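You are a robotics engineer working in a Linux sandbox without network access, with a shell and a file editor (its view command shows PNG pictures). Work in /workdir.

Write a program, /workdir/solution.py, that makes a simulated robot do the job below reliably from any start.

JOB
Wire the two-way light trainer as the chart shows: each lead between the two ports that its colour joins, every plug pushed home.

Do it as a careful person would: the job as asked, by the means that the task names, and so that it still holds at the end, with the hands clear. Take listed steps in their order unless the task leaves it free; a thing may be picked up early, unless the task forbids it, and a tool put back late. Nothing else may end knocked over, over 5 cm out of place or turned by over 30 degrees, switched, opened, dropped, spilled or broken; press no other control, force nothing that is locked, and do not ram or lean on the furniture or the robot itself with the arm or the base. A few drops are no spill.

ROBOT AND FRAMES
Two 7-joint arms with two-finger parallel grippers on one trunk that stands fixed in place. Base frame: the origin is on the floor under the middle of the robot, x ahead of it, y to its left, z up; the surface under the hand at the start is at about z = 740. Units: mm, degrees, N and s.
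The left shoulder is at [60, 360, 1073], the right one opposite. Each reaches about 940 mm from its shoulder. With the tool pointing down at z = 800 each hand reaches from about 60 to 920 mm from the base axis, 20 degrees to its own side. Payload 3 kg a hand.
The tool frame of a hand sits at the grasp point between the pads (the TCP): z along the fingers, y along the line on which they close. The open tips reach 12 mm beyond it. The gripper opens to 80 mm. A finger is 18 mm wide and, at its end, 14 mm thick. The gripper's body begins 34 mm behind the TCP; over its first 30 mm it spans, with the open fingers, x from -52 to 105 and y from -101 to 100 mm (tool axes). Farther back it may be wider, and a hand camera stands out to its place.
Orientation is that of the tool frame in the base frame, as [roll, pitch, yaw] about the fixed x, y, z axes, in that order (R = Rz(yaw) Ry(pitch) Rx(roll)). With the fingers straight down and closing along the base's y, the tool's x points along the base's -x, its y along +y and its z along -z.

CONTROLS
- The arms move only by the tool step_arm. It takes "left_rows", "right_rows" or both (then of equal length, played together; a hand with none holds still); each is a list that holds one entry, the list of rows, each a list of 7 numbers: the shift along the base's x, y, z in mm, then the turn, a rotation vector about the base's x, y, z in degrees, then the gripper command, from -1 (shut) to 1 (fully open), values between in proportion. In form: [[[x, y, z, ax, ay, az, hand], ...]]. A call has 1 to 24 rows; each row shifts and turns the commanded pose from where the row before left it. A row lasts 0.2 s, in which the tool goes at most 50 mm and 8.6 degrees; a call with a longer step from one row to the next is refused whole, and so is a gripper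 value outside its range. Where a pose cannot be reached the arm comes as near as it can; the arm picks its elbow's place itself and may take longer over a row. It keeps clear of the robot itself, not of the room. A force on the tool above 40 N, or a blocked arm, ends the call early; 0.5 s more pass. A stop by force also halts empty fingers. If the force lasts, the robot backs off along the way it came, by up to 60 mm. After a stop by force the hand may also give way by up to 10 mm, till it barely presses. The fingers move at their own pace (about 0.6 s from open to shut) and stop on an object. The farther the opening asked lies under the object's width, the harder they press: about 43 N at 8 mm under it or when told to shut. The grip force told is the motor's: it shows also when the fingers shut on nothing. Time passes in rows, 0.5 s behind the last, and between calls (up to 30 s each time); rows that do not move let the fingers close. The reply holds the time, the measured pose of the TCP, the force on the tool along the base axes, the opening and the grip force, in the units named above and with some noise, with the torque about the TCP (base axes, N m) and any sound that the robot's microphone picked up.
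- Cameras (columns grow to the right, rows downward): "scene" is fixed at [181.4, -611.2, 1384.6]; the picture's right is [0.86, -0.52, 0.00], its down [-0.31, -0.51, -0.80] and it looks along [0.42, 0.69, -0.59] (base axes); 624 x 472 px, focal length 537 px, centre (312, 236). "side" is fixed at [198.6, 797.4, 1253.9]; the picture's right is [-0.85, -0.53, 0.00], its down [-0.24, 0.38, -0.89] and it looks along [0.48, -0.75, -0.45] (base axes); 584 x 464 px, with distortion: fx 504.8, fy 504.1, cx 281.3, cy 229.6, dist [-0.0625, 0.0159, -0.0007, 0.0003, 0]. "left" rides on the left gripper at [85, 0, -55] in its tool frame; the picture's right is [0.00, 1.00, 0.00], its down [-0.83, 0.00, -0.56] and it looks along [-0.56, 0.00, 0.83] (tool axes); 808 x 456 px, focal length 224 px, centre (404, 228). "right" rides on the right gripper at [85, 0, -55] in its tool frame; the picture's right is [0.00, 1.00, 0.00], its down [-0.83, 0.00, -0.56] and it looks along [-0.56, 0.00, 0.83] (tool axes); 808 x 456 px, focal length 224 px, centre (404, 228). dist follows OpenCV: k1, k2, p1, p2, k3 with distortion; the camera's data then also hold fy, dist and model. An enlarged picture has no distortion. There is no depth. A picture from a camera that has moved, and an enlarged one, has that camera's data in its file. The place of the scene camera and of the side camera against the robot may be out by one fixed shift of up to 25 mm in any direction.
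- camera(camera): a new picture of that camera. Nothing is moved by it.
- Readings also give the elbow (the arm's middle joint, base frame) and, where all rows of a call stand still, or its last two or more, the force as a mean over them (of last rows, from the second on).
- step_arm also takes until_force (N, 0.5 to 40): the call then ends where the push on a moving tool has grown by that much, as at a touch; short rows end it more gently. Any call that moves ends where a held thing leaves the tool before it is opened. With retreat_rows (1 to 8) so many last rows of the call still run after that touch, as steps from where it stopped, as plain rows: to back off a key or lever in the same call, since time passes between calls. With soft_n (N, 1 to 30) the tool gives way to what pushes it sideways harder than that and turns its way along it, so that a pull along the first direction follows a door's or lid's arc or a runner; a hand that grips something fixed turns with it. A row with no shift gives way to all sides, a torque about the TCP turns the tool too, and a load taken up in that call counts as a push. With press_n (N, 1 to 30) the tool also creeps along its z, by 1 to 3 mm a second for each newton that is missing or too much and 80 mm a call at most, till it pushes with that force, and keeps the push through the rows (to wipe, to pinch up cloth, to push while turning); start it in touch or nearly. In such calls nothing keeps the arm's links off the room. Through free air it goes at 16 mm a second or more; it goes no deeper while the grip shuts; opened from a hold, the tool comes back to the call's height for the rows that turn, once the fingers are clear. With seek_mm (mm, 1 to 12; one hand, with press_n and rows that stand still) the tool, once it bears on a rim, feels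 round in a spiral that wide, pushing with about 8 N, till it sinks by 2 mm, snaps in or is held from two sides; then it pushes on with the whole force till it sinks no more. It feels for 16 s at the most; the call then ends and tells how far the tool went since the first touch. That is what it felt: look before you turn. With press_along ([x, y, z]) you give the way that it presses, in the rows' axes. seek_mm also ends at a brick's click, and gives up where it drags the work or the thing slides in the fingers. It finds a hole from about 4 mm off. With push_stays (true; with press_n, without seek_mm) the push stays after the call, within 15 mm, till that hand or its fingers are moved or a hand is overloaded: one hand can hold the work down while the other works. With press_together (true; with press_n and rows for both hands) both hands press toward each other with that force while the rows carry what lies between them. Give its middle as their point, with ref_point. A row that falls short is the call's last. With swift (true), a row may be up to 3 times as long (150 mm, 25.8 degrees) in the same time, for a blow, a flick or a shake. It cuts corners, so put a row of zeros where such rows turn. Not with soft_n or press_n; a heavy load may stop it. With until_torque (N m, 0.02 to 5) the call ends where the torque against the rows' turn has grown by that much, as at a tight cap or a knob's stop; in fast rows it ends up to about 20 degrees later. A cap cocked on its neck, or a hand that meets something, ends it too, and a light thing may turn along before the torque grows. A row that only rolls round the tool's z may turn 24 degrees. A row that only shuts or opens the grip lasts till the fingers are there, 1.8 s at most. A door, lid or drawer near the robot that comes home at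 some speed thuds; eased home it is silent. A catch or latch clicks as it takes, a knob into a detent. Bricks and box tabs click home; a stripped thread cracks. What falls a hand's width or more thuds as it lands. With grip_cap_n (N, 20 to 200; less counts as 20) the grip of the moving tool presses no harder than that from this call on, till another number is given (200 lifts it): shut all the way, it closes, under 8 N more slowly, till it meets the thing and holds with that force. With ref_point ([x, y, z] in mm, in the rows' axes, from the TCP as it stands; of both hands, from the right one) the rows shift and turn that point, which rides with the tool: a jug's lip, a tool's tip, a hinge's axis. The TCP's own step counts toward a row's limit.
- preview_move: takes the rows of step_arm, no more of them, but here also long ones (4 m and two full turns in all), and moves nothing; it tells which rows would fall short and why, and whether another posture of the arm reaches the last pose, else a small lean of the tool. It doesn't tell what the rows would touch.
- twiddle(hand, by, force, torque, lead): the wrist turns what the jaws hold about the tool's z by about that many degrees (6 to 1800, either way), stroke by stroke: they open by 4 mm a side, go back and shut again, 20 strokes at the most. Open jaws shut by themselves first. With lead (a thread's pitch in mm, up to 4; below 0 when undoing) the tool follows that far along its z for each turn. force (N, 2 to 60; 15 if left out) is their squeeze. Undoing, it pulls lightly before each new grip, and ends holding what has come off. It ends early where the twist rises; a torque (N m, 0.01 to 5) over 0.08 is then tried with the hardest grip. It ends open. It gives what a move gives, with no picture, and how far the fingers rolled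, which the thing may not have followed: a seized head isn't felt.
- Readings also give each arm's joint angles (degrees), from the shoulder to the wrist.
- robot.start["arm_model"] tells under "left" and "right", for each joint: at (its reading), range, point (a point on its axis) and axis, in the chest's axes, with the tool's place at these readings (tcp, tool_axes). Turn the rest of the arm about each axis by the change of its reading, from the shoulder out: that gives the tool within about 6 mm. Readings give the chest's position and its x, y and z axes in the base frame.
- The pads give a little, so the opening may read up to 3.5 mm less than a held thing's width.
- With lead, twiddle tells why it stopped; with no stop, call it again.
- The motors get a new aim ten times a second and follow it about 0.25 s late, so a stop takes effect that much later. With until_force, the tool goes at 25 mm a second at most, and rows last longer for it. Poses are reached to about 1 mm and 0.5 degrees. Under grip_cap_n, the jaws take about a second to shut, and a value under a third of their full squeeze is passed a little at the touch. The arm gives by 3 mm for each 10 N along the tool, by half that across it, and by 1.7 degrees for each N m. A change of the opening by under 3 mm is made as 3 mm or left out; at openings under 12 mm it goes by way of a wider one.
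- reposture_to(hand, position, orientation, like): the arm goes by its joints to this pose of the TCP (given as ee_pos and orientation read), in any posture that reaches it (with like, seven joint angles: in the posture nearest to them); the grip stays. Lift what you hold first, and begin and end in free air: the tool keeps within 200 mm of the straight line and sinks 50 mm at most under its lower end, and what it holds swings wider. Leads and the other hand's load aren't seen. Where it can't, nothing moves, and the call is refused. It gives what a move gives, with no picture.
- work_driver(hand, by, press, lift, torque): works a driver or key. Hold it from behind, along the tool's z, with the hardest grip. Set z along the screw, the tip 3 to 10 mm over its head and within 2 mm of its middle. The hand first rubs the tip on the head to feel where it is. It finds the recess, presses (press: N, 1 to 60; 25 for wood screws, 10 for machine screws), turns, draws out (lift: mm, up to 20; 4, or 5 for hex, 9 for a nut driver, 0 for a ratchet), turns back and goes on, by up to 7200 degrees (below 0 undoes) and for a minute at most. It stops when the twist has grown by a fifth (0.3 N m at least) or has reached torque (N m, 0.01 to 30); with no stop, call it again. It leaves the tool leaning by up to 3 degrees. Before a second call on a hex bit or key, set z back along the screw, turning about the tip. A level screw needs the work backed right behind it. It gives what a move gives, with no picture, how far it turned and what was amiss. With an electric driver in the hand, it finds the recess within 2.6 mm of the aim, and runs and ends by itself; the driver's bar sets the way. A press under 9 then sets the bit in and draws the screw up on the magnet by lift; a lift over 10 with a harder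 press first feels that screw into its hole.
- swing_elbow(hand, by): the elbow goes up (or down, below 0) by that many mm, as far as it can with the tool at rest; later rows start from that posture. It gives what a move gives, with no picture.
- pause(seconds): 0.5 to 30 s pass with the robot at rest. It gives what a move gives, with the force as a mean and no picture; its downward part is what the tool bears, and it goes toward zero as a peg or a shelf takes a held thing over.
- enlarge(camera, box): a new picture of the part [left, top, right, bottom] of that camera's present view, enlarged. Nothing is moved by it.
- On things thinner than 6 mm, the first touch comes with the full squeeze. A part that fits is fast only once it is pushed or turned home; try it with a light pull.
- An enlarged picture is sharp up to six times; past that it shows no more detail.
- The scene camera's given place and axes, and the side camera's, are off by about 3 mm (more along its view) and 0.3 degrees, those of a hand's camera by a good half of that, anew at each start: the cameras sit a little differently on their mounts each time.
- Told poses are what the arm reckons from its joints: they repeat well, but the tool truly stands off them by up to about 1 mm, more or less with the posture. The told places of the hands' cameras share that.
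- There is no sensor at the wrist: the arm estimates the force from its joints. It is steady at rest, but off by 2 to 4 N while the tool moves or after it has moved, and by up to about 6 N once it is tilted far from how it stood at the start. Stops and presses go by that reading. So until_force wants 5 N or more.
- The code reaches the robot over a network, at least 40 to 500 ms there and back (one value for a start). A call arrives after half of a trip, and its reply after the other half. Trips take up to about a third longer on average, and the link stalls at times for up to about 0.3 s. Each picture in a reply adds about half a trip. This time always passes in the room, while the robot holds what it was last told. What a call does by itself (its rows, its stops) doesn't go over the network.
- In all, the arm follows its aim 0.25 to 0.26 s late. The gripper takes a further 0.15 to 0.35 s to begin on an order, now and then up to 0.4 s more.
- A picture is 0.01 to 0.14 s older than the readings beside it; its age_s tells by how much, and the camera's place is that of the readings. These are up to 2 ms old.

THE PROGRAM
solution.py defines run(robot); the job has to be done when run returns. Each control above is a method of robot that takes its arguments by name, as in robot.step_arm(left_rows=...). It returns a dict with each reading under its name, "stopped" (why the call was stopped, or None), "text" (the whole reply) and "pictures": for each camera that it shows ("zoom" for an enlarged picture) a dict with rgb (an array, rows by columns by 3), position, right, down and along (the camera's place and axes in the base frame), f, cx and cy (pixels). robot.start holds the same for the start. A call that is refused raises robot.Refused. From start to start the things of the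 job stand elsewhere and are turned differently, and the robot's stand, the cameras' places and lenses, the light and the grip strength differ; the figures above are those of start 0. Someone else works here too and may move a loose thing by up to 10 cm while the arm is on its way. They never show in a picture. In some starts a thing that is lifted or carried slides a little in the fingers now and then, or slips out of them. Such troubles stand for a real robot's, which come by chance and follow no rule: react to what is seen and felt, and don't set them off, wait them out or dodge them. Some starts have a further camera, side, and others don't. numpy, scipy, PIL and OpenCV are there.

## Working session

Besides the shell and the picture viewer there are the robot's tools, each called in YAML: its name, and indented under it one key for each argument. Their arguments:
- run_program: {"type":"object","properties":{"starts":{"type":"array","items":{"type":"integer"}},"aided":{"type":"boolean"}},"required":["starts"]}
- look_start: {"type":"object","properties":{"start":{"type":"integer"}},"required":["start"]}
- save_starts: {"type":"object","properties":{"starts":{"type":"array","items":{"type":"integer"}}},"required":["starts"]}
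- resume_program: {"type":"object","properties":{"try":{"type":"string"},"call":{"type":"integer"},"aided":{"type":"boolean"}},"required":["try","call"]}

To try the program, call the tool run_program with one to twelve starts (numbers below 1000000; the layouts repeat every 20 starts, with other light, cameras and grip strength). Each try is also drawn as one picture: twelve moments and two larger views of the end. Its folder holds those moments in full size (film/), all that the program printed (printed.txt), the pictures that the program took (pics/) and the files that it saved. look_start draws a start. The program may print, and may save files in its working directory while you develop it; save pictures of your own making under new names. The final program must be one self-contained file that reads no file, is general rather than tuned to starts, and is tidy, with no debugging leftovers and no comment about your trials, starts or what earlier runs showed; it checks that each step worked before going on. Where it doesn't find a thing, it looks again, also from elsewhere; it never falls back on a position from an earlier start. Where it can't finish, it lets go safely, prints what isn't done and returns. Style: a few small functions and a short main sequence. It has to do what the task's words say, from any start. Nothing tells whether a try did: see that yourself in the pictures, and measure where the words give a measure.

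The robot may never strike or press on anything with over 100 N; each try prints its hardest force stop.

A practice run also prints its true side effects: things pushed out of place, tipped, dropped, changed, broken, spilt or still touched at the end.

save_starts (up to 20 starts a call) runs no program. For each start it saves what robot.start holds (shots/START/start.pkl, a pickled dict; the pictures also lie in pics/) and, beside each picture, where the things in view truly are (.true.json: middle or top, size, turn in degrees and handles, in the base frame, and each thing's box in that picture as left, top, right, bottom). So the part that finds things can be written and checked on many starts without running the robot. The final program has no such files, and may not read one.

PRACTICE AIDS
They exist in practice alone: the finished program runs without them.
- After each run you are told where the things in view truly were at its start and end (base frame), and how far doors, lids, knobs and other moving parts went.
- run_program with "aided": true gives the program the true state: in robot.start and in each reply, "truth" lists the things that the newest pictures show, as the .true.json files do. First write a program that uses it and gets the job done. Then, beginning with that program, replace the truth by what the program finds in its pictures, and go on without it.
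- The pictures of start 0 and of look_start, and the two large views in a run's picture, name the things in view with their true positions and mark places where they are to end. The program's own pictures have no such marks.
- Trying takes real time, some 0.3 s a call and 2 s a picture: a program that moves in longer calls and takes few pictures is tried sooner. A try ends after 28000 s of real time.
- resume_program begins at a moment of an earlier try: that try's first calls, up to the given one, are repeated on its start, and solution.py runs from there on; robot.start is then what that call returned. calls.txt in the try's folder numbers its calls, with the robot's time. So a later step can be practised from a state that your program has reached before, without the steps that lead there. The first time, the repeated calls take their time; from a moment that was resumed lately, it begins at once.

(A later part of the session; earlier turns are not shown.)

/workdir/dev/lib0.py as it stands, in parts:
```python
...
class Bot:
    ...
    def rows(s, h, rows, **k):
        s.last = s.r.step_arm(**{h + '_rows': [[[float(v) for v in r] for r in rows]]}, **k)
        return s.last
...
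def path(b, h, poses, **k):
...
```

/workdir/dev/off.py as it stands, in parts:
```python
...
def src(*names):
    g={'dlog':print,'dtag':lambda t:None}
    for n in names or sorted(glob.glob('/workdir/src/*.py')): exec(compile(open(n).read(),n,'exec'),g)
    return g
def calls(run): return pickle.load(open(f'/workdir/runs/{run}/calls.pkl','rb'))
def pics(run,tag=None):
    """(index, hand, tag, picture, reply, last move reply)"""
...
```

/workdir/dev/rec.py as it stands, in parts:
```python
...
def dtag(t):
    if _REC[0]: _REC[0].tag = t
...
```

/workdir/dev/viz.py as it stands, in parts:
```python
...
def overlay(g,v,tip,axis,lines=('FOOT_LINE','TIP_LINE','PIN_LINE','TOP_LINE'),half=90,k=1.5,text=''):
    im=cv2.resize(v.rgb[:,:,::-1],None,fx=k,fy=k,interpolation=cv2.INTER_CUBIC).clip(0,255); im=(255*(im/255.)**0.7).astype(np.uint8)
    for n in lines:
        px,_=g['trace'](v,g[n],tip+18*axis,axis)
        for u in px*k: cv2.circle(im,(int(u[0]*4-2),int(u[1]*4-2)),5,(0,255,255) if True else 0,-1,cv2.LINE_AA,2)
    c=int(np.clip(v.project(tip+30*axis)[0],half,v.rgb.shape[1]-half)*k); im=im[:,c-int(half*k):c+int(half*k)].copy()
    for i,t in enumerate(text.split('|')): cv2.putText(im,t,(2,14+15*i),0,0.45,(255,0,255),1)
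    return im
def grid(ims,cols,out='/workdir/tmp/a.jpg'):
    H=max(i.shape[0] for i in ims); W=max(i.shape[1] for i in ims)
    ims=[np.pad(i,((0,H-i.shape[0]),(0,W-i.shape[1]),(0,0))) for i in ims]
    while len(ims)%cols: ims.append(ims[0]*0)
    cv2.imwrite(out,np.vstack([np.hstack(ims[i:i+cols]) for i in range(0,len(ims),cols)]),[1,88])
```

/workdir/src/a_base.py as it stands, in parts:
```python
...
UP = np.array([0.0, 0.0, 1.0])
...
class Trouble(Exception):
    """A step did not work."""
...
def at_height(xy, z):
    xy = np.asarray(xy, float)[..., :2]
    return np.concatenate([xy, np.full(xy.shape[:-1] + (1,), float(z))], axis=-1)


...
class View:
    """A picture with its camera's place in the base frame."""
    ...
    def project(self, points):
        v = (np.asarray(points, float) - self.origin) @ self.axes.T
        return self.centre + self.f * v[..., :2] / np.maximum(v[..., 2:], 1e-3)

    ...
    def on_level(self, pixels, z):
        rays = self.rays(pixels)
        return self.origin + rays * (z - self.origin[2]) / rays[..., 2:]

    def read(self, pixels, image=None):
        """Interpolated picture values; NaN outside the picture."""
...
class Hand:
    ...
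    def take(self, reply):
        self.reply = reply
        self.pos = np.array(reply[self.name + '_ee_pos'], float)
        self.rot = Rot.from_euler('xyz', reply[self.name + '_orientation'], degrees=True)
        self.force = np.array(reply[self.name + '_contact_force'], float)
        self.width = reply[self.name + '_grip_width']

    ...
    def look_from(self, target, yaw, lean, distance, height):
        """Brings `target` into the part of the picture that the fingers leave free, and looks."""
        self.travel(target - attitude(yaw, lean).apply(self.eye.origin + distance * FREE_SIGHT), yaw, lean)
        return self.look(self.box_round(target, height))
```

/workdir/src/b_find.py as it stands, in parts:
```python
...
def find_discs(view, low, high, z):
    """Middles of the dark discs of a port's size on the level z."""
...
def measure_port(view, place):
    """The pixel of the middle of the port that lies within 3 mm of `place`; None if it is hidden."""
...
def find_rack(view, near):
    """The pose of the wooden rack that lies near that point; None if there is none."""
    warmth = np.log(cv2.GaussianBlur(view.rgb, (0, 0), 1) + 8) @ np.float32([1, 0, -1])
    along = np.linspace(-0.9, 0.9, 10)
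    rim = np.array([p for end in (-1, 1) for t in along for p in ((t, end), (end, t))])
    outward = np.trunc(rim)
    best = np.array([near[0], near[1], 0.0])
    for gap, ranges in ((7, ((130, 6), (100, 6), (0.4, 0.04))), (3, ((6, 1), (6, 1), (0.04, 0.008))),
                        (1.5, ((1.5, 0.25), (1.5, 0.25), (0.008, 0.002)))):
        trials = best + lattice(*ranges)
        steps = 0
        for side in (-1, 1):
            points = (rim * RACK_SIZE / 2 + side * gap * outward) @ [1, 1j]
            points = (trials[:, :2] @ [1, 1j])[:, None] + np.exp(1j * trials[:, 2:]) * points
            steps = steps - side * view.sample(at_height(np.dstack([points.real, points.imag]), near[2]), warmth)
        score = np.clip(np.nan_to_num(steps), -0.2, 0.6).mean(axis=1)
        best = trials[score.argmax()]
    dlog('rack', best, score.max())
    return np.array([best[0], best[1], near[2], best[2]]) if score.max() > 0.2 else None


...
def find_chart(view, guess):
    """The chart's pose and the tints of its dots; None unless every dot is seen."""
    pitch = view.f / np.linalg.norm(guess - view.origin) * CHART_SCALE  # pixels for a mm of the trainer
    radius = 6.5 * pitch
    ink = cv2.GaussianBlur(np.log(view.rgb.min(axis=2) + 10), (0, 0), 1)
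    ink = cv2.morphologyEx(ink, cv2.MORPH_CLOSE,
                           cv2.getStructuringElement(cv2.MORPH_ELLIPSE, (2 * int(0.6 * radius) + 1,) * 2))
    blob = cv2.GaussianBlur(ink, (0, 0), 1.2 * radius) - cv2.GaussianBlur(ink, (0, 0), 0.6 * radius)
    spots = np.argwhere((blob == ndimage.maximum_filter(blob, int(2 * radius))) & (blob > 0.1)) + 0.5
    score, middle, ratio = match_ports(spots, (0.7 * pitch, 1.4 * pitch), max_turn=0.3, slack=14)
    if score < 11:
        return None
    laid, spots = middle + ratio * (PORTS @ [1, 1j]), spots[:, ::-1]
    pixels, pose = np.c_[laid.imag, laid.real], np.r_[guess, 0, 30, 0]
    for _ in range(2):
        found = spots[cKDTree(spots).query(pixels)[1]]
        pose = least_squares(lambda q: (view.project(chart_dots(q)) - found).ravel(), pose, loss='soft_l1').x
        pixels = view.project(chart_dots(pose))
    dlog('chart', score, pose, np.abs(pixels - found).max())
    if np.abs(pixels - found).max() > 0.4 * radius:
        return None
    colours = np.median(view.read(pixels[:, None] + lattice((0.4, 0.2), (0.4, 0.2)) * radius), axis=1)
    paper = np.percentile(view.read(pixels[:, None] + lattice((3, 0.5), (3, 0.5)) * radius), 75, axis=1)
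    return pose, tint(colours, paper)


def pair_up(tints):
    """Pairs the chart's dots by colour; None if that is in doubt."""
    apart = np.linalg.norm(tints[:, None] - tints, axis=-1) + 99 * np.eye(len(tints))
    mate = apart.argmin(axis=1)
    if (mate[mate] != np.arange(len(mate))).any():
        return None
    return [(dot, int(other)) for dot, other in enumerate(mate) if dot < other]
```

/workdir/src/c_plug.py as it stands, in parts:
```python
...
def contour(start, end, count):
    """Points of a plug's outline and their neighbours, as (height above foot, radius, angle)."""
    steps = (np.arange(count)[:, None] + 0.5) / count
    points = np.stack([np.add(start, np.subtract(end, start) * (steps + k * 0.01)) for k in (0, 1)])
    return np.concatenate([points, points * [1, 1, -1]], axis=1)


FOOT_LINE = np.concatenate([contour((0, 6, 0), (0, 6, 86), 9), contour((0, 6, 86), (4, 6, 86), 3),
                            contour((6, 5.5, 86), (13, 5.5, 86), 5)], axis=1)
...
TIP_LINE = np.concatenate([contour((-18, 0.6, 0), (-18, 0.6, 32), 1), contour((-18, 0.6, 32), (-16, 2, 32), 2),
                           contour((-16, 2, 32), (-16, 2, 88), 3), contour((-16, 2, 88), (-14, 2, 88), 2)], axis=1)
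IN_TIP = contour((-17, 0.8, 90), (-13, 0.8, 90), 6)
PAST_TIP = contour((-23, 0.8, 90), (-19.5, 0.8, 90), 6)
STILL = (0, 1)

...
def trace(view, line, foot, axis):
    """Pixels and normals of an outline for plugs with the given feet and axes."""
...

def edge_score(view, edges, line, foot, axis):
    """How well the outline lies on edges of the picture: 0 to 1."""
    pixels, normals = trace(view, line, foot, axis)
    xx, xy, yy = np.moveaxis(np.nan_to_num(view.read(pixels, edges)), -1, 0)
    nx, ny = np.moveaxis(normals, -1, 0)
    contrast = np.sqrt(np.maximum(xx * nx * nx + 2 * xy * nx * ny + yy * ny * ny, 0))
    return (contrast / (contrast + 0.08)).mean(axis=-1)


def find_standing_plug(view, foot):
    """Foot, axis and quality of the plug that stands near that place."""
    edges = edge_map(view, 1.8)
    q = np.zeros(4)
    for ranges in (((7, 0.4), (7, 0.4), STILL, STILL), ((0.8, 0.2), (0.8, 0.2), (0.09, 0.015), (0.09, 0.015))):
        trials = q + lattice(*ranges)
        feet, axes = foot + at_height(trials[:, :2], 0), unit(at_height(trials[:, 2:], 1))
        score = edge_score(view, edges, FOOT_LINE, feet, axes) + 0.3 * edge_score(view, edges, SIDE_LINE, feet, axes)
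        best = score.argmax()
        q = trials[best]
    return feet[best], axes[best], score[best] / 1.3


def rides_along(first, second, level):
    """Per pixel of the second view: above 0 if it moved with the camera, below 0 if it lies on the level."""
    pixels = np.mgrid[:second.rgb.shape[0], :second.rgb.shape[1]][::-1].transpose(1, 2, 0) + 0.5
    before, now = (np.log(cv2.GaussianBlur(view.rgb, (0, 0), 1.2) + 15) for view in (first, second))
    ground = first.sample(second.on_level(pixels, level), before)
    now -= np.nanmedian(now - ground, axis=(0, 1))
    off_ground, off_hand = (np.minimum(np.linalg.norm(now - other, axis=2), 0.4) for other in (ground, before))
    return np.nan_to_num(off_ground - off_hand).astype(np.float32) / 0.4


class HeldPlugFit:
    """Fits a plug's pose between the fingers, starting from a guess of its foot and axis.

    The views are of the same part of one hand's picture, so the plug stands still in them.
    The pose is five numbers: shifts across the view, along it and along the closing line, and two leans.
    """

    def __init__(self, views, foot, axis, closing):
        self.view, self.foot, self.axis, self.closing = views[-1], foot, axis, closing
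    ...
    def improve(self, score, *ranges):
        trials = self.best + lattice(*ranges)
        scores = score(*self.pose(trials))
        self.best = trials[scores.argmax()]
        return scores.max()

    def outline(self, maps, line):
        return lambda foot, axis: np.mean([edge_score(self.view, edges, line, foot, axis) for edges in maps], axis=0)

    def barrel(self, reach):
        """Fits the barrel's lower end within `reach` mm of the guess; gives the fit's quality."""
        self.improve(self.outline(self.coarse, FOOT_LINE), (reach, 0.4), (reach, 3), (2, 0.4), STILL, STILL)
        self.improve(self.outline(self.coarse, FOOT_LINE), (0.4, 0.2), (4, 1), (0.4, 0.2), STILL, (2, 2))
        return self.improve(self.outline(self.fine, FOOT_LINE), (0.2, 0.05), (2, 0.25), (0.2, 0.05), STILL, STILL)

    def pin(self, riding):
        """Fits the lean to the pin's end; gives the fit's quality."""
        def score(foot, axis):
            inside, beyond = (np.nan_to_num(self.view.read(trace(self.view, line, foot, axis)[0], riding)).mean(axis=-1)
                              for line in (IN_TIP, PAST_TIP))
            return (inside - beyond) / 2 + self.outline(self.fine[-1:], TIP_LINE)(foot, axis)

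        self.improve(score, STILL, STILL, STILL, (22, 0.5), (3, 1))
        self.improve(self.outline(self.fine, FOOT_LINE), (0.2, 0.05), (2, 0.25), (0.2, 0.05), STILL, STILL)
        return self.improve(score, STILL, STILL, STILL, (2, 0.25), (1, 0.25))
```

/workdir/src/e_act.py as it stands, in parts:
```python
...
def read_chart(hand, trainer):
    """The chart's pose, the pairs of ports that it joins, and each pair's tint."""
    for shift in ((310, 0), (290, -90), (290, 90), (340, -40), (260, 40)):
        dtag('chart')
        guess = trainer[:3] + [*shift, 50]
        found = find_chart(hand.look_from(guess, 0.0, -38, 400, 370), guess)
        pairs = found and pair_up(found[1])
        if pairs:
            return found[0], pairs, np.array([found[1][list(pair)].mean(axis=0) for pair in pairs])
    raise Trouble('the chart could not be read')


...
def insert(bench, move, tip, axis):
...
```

```bash
cd /workdir && cat > dev/held.py <<'E'
import sys,time,re; sys.path.insert(0,'/workdir/dev')
from off import *; from viz import *
from scipy.spatial.transform import Rotation as Rot
def mounts(run):
    m={}
    for l in open(f'/workdir/runs/{run}/log.txt'):
        k=re.match(r'\[.*?\] cal (\w+) \[(.*?)\] \[(.*?)\]',l)
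        if k: m[k[1]]=(np.array(k[2].split(),float),np.array(k[3].split(),float))
    return m
def true_plug(truth,pos):
    P=[x for x in truth if x['name'].endswith('plug')]
    if not P: return None
    p=min(P,key=lambda x:np.linalg.norm(np.array(x['centre'])-pos)); c=np.array(p['centre'])
    if np.linalg.norm(c-pos)>70: return None
    L=[x for x in truth if x['name']==p['name'].replace('plug','lead')]
    ax=np.array([0,0,1.])
    if L:
        k=np.array(L[0]['corners']); k=k[np.argmin(np.linalg.norm(k-c,axis=1))]; ax=(k-c)/np.linalg.norm(k-c)
        h=np.linalg.norm(ax[:2])
        if h>0.03: t=np.radians(p['tilt']); ax=np.r_[ax[:2]/h*np.sin(t),np.cos(t)]
    return p['name'][:-5],c,ax,p['tilt']
def pose(st,h): return np.array(st[h+'_ee_pos']),Rot.from_euler('xyz',st[h+'_orientation'],degrees=True)
def pairs(run):
    M=mounts(run); P=pics(run); z=np.mean([m[1][2] for m in M.values()])
    for a,b in zip(P,P[1:]):
        if a[2]=='first' and b[2]=='second': yield run,b[0],b[1],a,b,M[b[1]][0],z
E
cat > tmp/t.py <<'E'
import sys; sys.path.insert(0,'dev')
from held import *
g=src(); globals().update(g); ims=[]
for run in ('009_start9','009_start4'):
  for _,i,h,a,b,m,z in pairs(run):
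    A,B=View(a[3],m),View(b[3],m); pos,R=pose(b[5],h); n,c,ax,tilt=true_plug(b[5]['truth'],pos-18*UP)
    fit=HeldPlugFit([A,B],c-11*ax,ax,R.apply([0,1,0])); q1=fit.barrel(6); e=rides_along(A,B,z); q2=fit.pin(e); foot,up=fit.pose(fit.best)
    print(run[-6:],i,n,'true tip',R.inv().apply(c-29*ax-pos),'tilt',tilt,np.degrees(R.inv().apply(ax)[0]).round(1),'fit',R.inv().apply(foot-18*up-pos),np.degrees(R.inv().apply(up)[0]).round(1),round(q1,2),round(q2,2))
    if i in(37,71,104,147,183,195,203,219) and run[-1]=='9':
        o=overlay(g,B,foot-18*up,up,('FOOT_LINE','TIP_LINE'),half=70,k=1.3,text=str(i)); E=View(b[3],m); E.rgb=np.dstack([e*127+127]*3)
        ims.append(np.vstack([o[:480],overlay(g,A,*(lambda p,r:(p+r.apply(R.inv().apply(foot-18*up-pos)),up))(*pose(a[5],h)),(),half=70,k=1.3)[:260],overlay(g,E,foot-18*up,up,(),half=70,k=1.3)[:260]]))
grid(ims,8)
E
python3 tmp/t.py
```

```text
start9 37 black true tip [-4.34  0.79 45.91] tilt 1 3.5 fit [-5.15  0.42 47.4 ] 2.5 0.69 0.88
start9 54 black true tip [-3.52 -0.95 45.23] tilt 3 2.1 fit [-1.62 -0.62 45.56] 0.9 0.68 1.29
start9 71 black true tip [-7.3   0.05 46.41] tilt 1 4.8 fit [-8.71  0.72 44.62] 14.4 0.71 0.89
start9 75 black true tip [-7.56 -1.15 45.93] tilt 10 4.6 fit [-6.4   1.01 46.11] 4.6 0.72 1.35
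start9 79 black true tip [-7.43  0.22 45.85] tilt 0 4.6 fit [-6.33  0.95 45.68] 5.1 0.71 1.32
start9 87 black true tip [-7.78  0.02 46.79] tilt 1 5.2 fit [-6.68  0.87 47.74] 2.2 0.71 1.24
start9 104 blue true tip [-4.28  0.96 47.11] tilt 0 4.2 fit [-2.9   1.35 47.9 ] 4.4 0.59 1.37
start9 122 blue true tip [-6.24 -1.93 47.01] tilt 4 6.2 fit [-1.28  0.08 46.8 ] 0.5 0.68 1.22
start9 130 blue true tip [-4.03 -0.12 46.66] tilt 1 1.3 fit [-1.11 -0.19 46.85] -0.4 0.69 1.2
start9 147 blue true tip [-5.69  0.57 47.51] tilt 0 4.3 fit [-3.15  0.57 45.52] 4.5 0.64 0.97
start9 165 blue true tip [-5.95  0.1  46.29] tilt 1 5.1 fit [-3.1  -0.66 46.62] 4.1 0.73 1.35
start9 183 black true tip [22.27 15.23 72.58] tilt 0 4.0 fit [12.77 16.   64.61] 21.6 0.23 0.18
start9 191 black true tip [24.38 15.34 70.47] tilt 0 3.1 fit [14.92 16.51 60.44] 23.5 0.15 0.14
start9 195 black true tip [26.81 13.51 68.3 ] tilt 0 -1.3 fit [ 9.6  16.59 72.74] 20.0 0.17 0.16
start9 199 black true tip [18.25 16.9  73.69] tilt 0 10.2 fit [14.66 17.1  58.77] 23.0 0.23 0.26
start9 203 black true tip [27.95 17.02 68.76] tilt 0 -3.0 fit [19.89 17.17 53.25] 20.1 0.15 0.24
start9 211 black true tip [13.15 17.15 75.94] tilt 0 17.0 fit [12.36 13.17 58.73] 25.7 0.17 0.32
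start9 215 black true tip [25.17 15.43 69.65] tilt 0 2.4 fit [19.26 15.02 52.77] 23.5 0.17 0.27
start9 219 black true tip [28.06 15.04 68.63] tilt 0 -2.7 fit [20.52 15.45 53.53] 20.8 0.17 0.15
start9 223 black true tip [25.97 16.34 70.7 ] tilt 0 2.1 fit [26.19 19.82 74.53] -21.4 0.14 0.0
start4 37 black true tip [-4.09  0.02 46.14] tilt 1 3.4 fit [-2.67 -0.2  46.45] 2.9 0.73 1.31
start4 55 black true tip [-1.31 -0.51 45.2 ] tilt 1 2.7 fit [-0.81 -0.38 45.31] 2.4 0.71 1.36
start4 63 black true tip [-0.64  0.5  45.71] tilt 0 2.3 fit [-0.46  0.26 45.89] 2.3 0.73 1.22
start4 71 black true tip [-1.68  0.43 45.27] tilt 1 2.8 fit [ 0.01  0.43 45.29] 3.0 0.72 1.22
```

View /workdir/tmp/a.jpg

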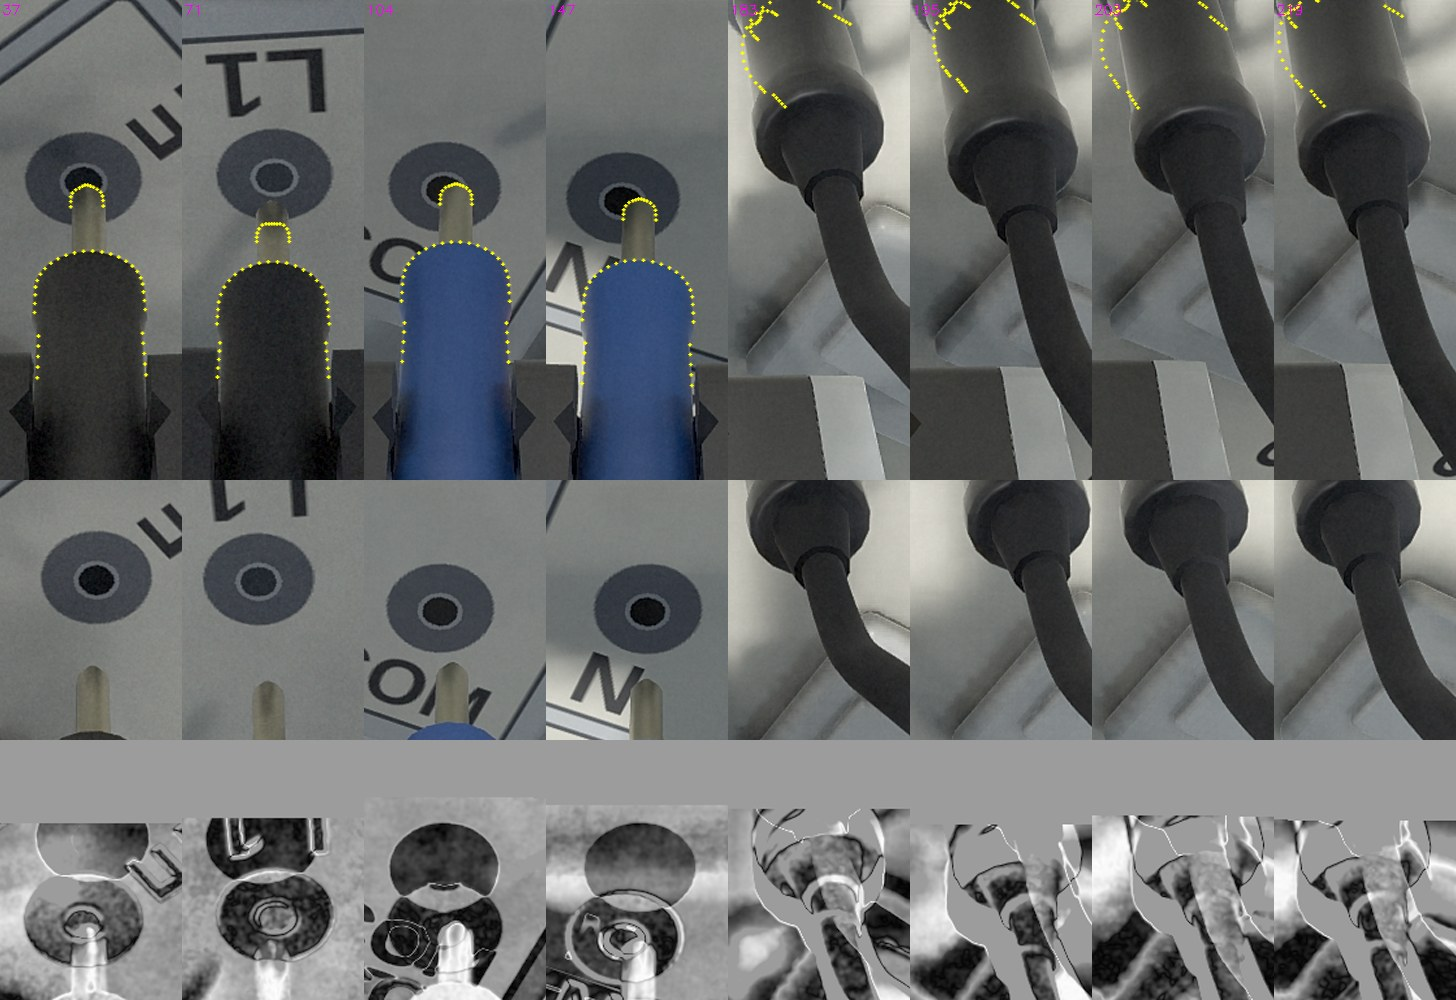

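```bash
cd /workdir && cat > tmp/t.py <<'E'
import sys; sys.path.insert(0,'dev')
from held import *
g=src(); globals().update(g); ims=[]
for _,i,h,a,b,m,z in pairs('009_start9'):
    if i<180 or i>212: continue
    if i==183: print([x['name'] for x in b[5]['truth']])
    A,B=View(a[3],m),View(b[3],m); pos,R=pose(b[5],h); ax=R.apply([.07,0,-1]);
    fit=HeldPlugFit([A,B],pos-28*ax,ax,R.apply([0,1,0])); q1=fit.barrel(6); e=rides_along(A,B,z); q2=fit.pin(e); foot,up=fit.pose(fit.best)
    o=overlay(g,B,foot-18*up,up,('FOOT_LINE','TIP_LINE'),half=80,k=1.5,text=str(i)); E=View(b[3],m); E.rgb=np.dstack([e*127+127]*3)
    ims.append(np.vstack([o[60:],overlay(g,A,*(lambda p,r:(p+r.apply(R.inv().apply(foot-18*up-pos)),up))(*pose(a[5],h)),(),half=80,k=1.5)[60:340]]))
grid(ims,6)
E
python3 tmp/t.py
```

```text
['red lead', 'red plug', 'red plug', 'green lead', 'green plug', 'green plug', 'black lead', 'black plug', 'black plug', 'brown lead', 'brown plug', 'brown plug', 'blue lead', 'blue plug', 'blue plug', 'orange lead']
```

View /workdir/tmp/a.jpg

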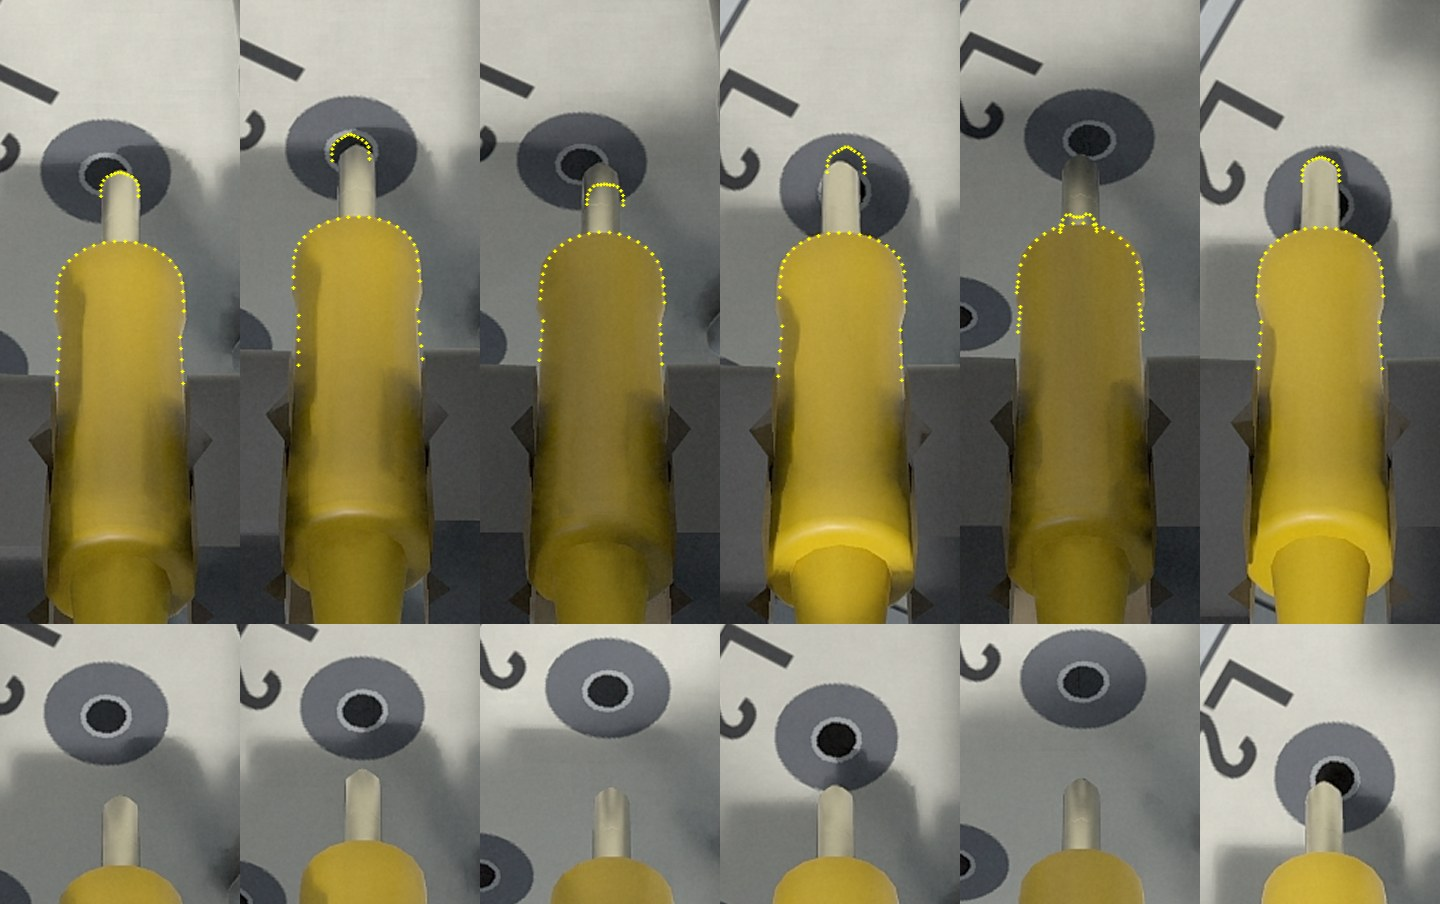

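View /workdir/runs/009_start9/film.png

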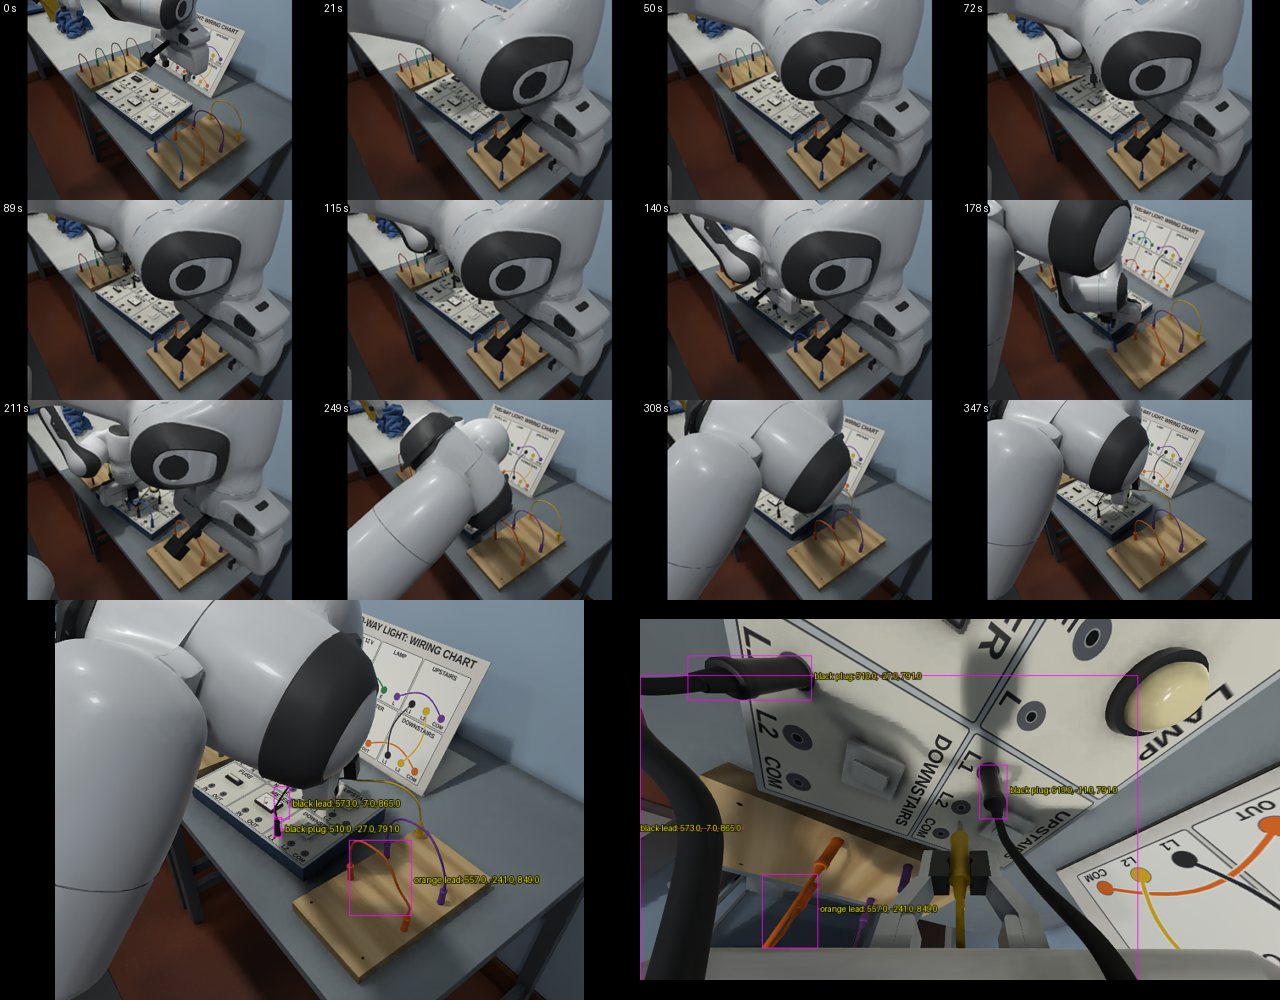

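```bash
cd /workdir && cat > tmp/t.py <<'E'
import sys; sys.path.insert(0,'dev')
from held import *
g=src(); globals().update(g); ims=[]
run='009_start9'; C=calls(run)
for _,i,h,a,b,m,z in pairs(run):
    A,B=View(a[3],m),View(b[3],m); pos,R=pose(b[5],h); T=mounts(run)[h][1]; T=np.r_[T[:2],z,np.mean([x[1][3] for x in mounts(run).values()])]
    D=find_discs(A,pos[:2]-40,pos[:2]+40,z)
    if not len(D): continue
    p=at_height(D[np.argmin(np.linalg.norm(D-pos[:2],axis=1))],z); o=[]
    for v in(A,B):
        u=measure_port(v,p); o.append(None if u is None else v.on_level(u,z))
    print(i,h,o[0],None if o[1] is None else R.inv().apply(o[1]-o[0])[:2],b[3].get('age_s'))
for i in list(range(179,187))+list(range(101,108)):
    n,k,r,t=C[i]
    if n!='step_arm': continue
    h='right'; j=max(j for j in range(i) if C[j][0]=='step_arm'); p0,R0=pose(C[j][2],h); p1,R1=pose(r,h); rows=np.array(k[h+'_rows'][0])
    print(i,t,len(rows),'asked',rows[:,:6].sum(0),'got',p1-p0,(R1*R0.inv()).as_rotvec(degrees=True),r[h+'_contact_force'],r['clock'])
E
python3 tmp/t.py
```

```text
37 left [596.76 140.38 779.67] [0.2 0. ] 0.043
54 left [619.52 -10.22 779.67] [0.01 0.27] 0.044
71 left [510.17 -25.99 779.67] [ 0.21 -0.16] 0.025
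75 left [510.31 -25.94 779.67] [0.1  0.03] 0.024
79 left [510.03 -25.88 779.67] [-0.01 -0.07] 0.037
87 left [510.17 -25.98 779.67] [ 0.27 -0.36] 0.017
104 right [521.9  -97.54 779.67] [0.02 0.01] 0.038
122 left [502.14  29.85 779.67] [0.33 0.1 ] 0.034
130 left [502.43  29.67 779.67] [0.26 0.01] 0.027
147 right [603.86 100.22 779.67] [-0.3  -0.38] 0.038
165 left [591.69 176.73 779.67] [0.05 0.  ] 0.045
183 right [626.27 -45.47 779.67] [-0.27 -0.24] 0.02
191 right [626.32 -45.66 779.67] [ 0.07 -0.21] 0.023
195 right [626.3  -45.52 779.67] [-0.25 -0.34] 0.039
199 right [626.25 -45.63 779.67] [ 0.23 -0.03] 0.018
203 right [626.4  -45.56 779.67] [ 0.08 -0.19] 0.031
211 right [626.16 -45.45 779.67] [-0.1  -0.13] 0.02
215 right [626.26 -45.49 779.67] [-0.26 -0.1 ] 0.03
219 right [626.24 -45.43 779.67] [-0.29 -0.04] 0.039
223 right [626.44 -45.91 779.67] [0.2 0.1] 0.018
180 wide 1 asked [ 1.87  0.05  2.03 -0.36 -0.03  0.  ] got [ 2.7 -0.3  2.4] [-0.66 -0.13  0.02] [0.4, -0.3, 0.5] 310.4
182 first 1 asked [ -2.15   2.69 -10.53   0.3    0.11   0.  ] got [ -2.8   3.3 -10.1] [0.17 0.26 0.11] [3.5, -2.1, 1.1] 311.6
184 enter 1 asked [ 2.29 -5.51 -4.32  0.52  0.15  0.  ] got [ 2.4 -6.2 -4. ] [ 0.67  0.28 -0.12] [0.2, -0.4, 0.3] 313.2
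185 enter 7 asked [ -0.11   0.69 -13.32  -0.16  -0.12   0.  ] got [-0.4  0.8 -3.4] [-0.   0.   0.1] [-0.4, -2.3, 2.5] 314.7
101 wide 3 asked [  0.33  -1.08 -43.17   0.12   0.19  -0.  ] got [  0.6  -1.  -43.4] [-0.33  0.15  0.39] [0.8, -1.9, 1.1] 170.1
103 first 1 asked [ 3.05  1.25 -9.97  0.44  0.05 -0.  ] got [ 2.8  1.3 -9.4] [0.75 0.12 0.05] [1.7, -0.6, 0.6] 171.2
105 enter 1 asked [-4.41 -0.47 -0.94 -0.34 -0.39 -0.  ] got [-3.8 -1.6 -1.3] [-0.28 -0.3  -0.13] [3.2, -1.5, 0.2] 172.8
106 enter 6 asked [ -0.61   1.13 -12.64  -0.06  -0.1   -0.  ] got [-0.8  0.8 -8.8] [-0.14  0.03 -0.01] [1.6, -3.1, 1.6] 174.8
107 push 11 asked [  0.     0.   -20.84   0.     0.     0.  ] got [  0.7   0.6 -13.9] [-0.28 -0.3  -0.13] [-0.7, -6.6, 19.4] 177.6
```

```bash
cd /workdir && cat > tmp/t.py <<'E'
import sys; sys.path.insert(0,'dev')
from held import *
g=src(); globals().update(g); ims=[]
run='009_start0'; m,T=mounts(run)['left']
for i,h,t,p,r,l in pics(run,'chart')[:4]:
    v=View(p,m); f=find_chart(v,T[:3]+[310,0,50]); ims.append(p['rgb'][:,:,::-1])
    if f and i==13: print(f[1].T)
grid(ims,2)
E
python3 tmp/t.py; for s in 4 9; do grep -A17 leads runs/009_start$s/log.txt | tail -n +2 | tr -d '\n' | cut -c1-500; echo; done
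```

```text
chart 12.768596557794107 [907.59 -86.68 831.18  -0.65  29.3    0.38] 53.77179974310479
chart 14.66062722229887 [908.28 -86.61 831.1   -1.42  30.13   0.05] 0.5454575755100564
[[ 0.47 -0.55 -0.9  -0.54 -0.88  0.48  0.    0.2   0.48  0.48  1.09  1.1   0.71 -0.04  0.2   0.52]
 [ 0.33 -0.67  0.56 -0.68  0.57 -0.83 -0.07  1.43 -0.83  0.34  0.07  0.06  0.94 -0.06  1.46  1.27]
 [ 2.64  2.89  2.72  2.89  2.72  2.81  2.16  2.99  2.81  2.64  2.87  2.87  3.01  2.15  2.98  2.99]]
chart 13.594107035792105 [908.52 -86.58 831.27  -1.15  29.97   0.16] 1.1954663186884886
[25 55.2] [[ 0.46  0.33  2.63] [-0.53 -0.68  2.9 ] [-0.9   0.57  2.72] [ 0.49 -0.82  2.81] [-0.02 -0.06  2.15] [ 0.2   1.41  2.99] [ 1.1   0.04  2.87] [ 0.71  0.92  3.01]][25 55.2] [[ 1.    0.25  2.74] [-0.49  0.53  2.69] [-0.05 -0.12  2.11] [ 0.46  0.39  2.62] [-0.24 -0.54  2.48] [ 0.65  0.67  2.75] [ 0.5  -0.9   2.65] [ 0.24  1.42  2.72]][25 55.2] plan UPSTAIRS L1 - DOWNSTAIRS L1 14.63

[25 50.1] [[ 0.46  0.33  2.64] [-0.54 -0.67  2.89] [-0.88  0.56  2.71] [ 0.49 -0.82  2.81] [-0.02 -0.07  2.16] [ 0.2   1.43  2.99] [ 1.08  0.07  2.88] [ 0.71  0.92  3.01]][25 50.1] [[ 0.84  0.34  2.74] [-0.74  0.55  2.62] [ 0.03  0.01  2.16] [ 0.45  0.49  2.61] [-0.17 -0.42  2.61] [ 0.71  0.74  2.91] [ 0.46 -0.79  2.64] [ 0.23  1.47  2.87]][25 50.1] plan UPSTAIRS L1 - DOWNSTAIRS L1 13.68
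```

View /workdir/tmp/a.jpg

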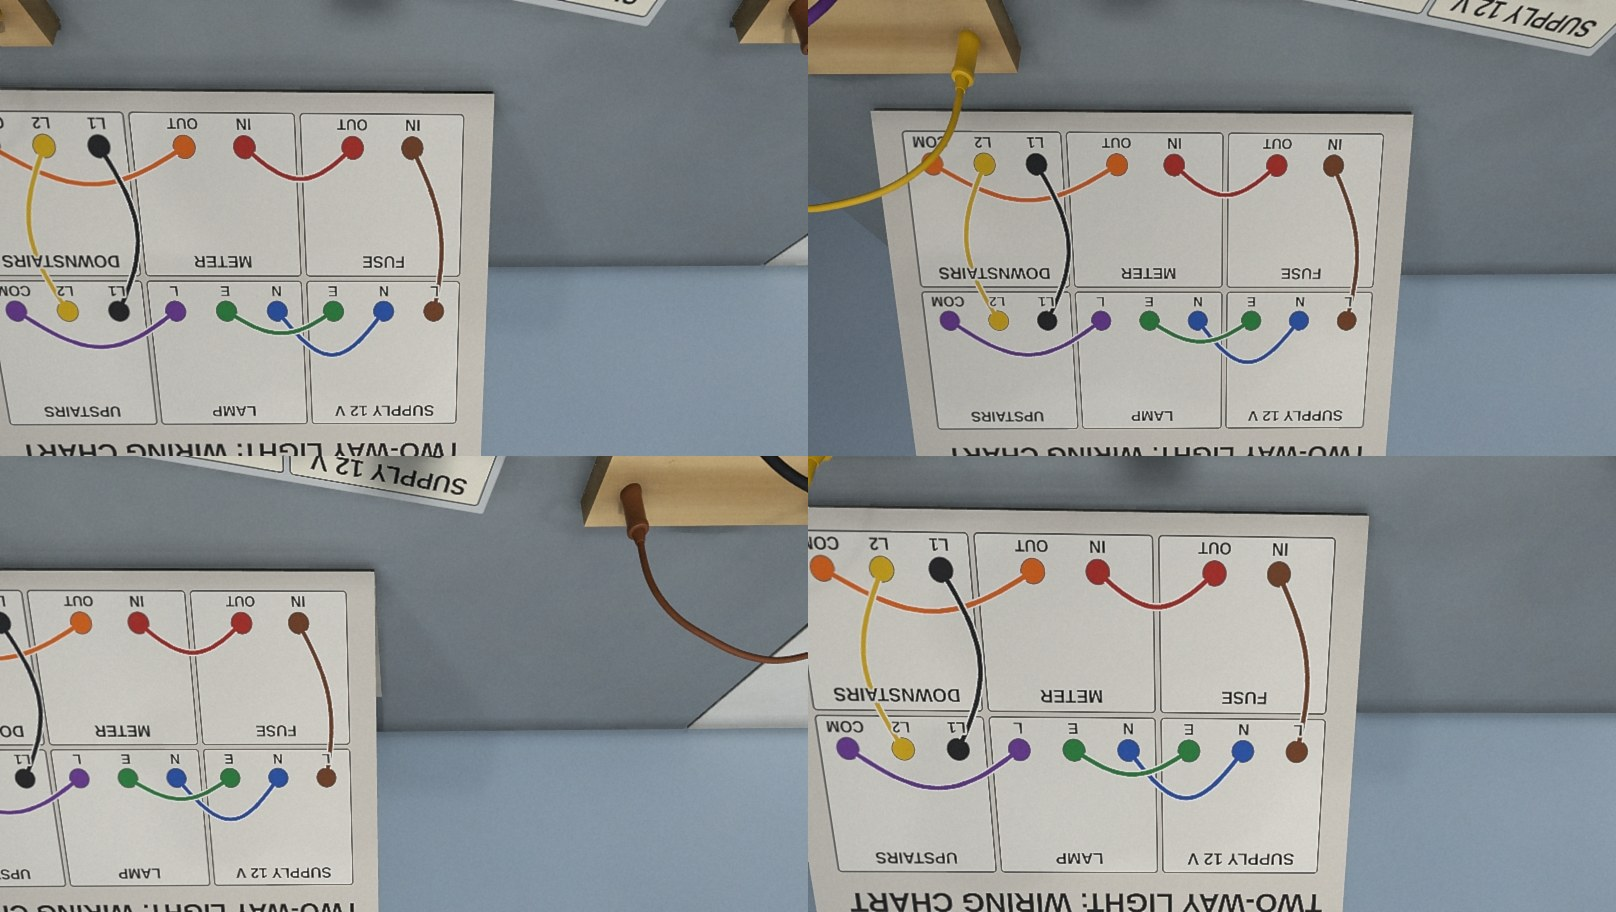

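```bash
cd /workdir && python3 - <<'E'
b=open('src/b_find.py').read()
b=b.replace('''    """The chart's pose and the tints of its dots; None unless every dot is seen."""''','''    """The chart's pose and the tints of its dots.  The tints are None unless every dot is seen."""''')
b=b.replace('''    if score < 11:
        return None
''','''    if score < 11:
        return None, None
''').replace('''    if np.abs(pixels - found).max() > 0.4 * radius:
        return None
''','''    if np.abs(pixels - found).max() > 0.4 * radius:
        return pose, None
''').replace("return np.array([best[0], best[1], near[2], best[2]]) if score.max() > 0.2","return np.array([best[0], best[1], near[2], best[2]]) if score.max() > 0.17")
open('src/b_find.py','w').write(b)
e=open('src/e_act.py').read()
i=e.index('    for shift in ((310, 0)'); j=e.index("    raise Trouble('the chart could not")
e=e[:i]+'''    pose = None
    for aside, yaw, lean in ((0, 0, -27), (-110, 0, -20), (110, -20, -24), (0, 20, -24), (0, 0, -33)):
        dtag('chart')
        guess = trainer[:3] + [310, aside, 50] if pose is None else pose[:3]
        pose, tints = find_chart(hand.look_from(guess, yaw, lean, 400, 480 if pose is None else 360), guess)
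        pairs = None if tints is None else pair_up(tints)
        if pairs:
            return pose, pairs, np.array([tints[list(pair)].mean(axis=0) for pair in pairs])
'''+e[j:]
open('src/e_act.py','w').write(e)

c=open('src/c_plug.py').read()
i=c.index('def rides_along'); j=c.index('class HeldPlugFit')
c=c[:i]+c[j:]
i=c.index('    def pin(self')
c=c[:i]+'''    def pin(self, expected):
        """Fits the lean to the pin's end, favouring leans near `expected`; gives the fit's quality."""
        def score(foot, axis):
            tip, side, past = (np.array([edge_strength(self.view, edges, line, foot, axis, 0.03) for edges in self.fine])
                               for line in (TIP_LINE, PIN_LINE, PAST_LINE))
            common = np.sqrt(tip.mean(axis=0) * tip.min(axis=0)).mean(axis=-1)
            ends = side.mean(axis=0).mean(axis=-1) - past.min(axis=0).mean(axis=-1)
            return common + 0.4 * ends - 0.06 * np.log1p(((axis - expected) ** 2).sum(axis=-1) / 0.1 ** 2)

        self.improve(score, STILL, STILL, STILL, (24, 0.5), (3, 0.75))
        self.improve(self.outline(self.fine, FOOT_LINE), (0.2, 0.05), (2, 0.25), (0.2, 0.05), STILL, STILL)
        return self.improve(score, STILL, STILL, STILL, (2, 0.25), (1, 0.25))
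'''
c=c.replace('''IN_TIP = contour((-17, 0.8, 90), (-13, 0.8, 90), 6)
PAST_TIP = contour((-23, 0.8, 90), (-19.5, 0.8, 90), 6)
''','''PIN_LINE = contour((-15, 2, 88), (-11, 2, 88), 4)
PAST_LINE = contour((-23, 2, 88), (-19.5, 2, 88), 4)
''')
i=c.index('def edge_score'); j=c.index('def find_standing_plug')
c=c[:i]+'''def edge_strength(view, edges, line, foot, axis, half=0.08):
    """For each point of an outline, how well it lies on an edge: 0 to 1, and a half at the contrast `half`."""
    pixels, normals = trace(view, line, foot, axis)
    xx, xy, yy = np.moveaxis(np.nan_to_num(view.read(pixels, edges)), -1, 0)
    nx, ny = np.moveaxis(normals, -1, 0)
    contrast = np.sqrt(np.maximum(xx * nx * nx + 2 * xy * nx * ny + yy * ny * ny, 0))
    return contrast / (contrast + half)


def edge_score(view, edges, line, foot, axis):
    return edge_strength(view, edges, line, foot, axis).mean(axis=-1)


'''+c[j:]
open('src/c_plug.py','w').write(c)
E
cat > tmp/t.py <<'E'
import sys; sys.path.insert(0,'dev')
from held import *
g=src(); globals().update(g); ims=[]
for run in ('009_start9','009_start4'):
  for _,i,h,a,b,m,z in pairs(run):
    A,B=View(a[3],m),View(b[3],m); pos,R=pose(b[5],h); ax=R.apply([.07,0,-1]); 
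    fit=HeldPlugFit([A,B],pos-28*ax,ax,R.apply([0,1,0])); q1=fit.barrel(6); q2=fit.pin(ax); foot,up=fit.pose(fit.best)
    print(run[-6:],i,R.inv().apply(foot-18*up-pos),np.degrees(R.inv().apply(up)[:2]).round(1),round(q1,2),round(q2,2),end=' | ')
    y=int(B.project(foot-18*up)[1]*1.5)
    ims.append(np.vstack([overlay(g,B,foot-18*up,up,('FOOT_LINE','TIP_LINE'),half=40,k=1.5,text='')[y-50:y+100],overlay(g,A,*(lambda p,r:(p+r.apply(R.inv().apply(foot-18*up-pos)),r.apply(R.inv().apply(up))))(*pose(a[5],h)),(),half=40,k=1.5)[y-50:y+100]]))
grid(ims,12)
E
python3 tmp/t.py
```

```text
start9 37 [-3.69  0.79 45.4 ] [ 3.8 -0.7] 0.7 0.88 | start9 54 [-2.11 -0.51 45.88] [1.5 0. ] 0.69 0.96 | start9 71 [-7.07  0.64 47.14] [ 5.  -0.2] 0.71 0.79 | start9 75 [-7.16  1.05 46.69] [ 5. -0.] 0.71 1.0 | start9 79 [-6.61  0.73 45.87] [ 5.2 -0.2] 0.71 0.97 | start9 87 [-7.79  1.   47.8 ] [ 4.7 -0. ] 0.72 0.92 | start9 104 [-3.34  1.3  48.7 ] [3.8 0.2] 0.59 1.04 | start9 122 [-1.08  0.09 46.72] [0.3 0.5] 0.68 0.99 | start9 130 [-1.1   0.12 46.63] [0.  0.2] 0.69 0.97 | start9 147 [-3.48  0.43 45.82] [ 4.7 -0.2] 0.64 0.98 | start9 165 [-3.48 -0.41 46.88] [4.5 1. ] 0.73 1.01 | start9 183 [-1.92  1.06 44.82] [4.3 0.5] 0.59 0.99 | start9 191 [-1.81  0.75 45.16] [3.5 0.5] 0.59 1.01 | start9 195 [-2.24  0.47 45.79] [3.5 0.2] 0.59 0.84 | start9 199 [-1.1   1.17 44.56] [4. 0.] 0.61 1.1 | start9 203 [-3.21  0.92 46.85] [3.  0.2] 0.59 0.88 | start9 211 [-1.34  0.83 44.93] [3.5 0.2] 0.62 1.16 | start9 215 [-1.81  0.93 45.16] [3.5 0.2] 0.59 0.95 | start9 219 [-2.28  1.18 46.38] [ 3.  -0.2] 0.59 0.8 | start9 223 [-2.02  1.11 45.3 ] [3.5 0. ] 0.59 0.93 | start4 37 [-1.56 -0.51 44.8 ] [ 4. -0.] 0.73 1.02 | start4 55 [-1.12 -0.41 45.42] [3. 0.] 0.71 1.01 | start4 63 [-0.82  0.05 46.07] [2.8 0. ] 0.73 1.0 |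 start4 71 [-0.53  0.31 46.01] [ 2.8 -0.5] 0.71 0.99 | 
```

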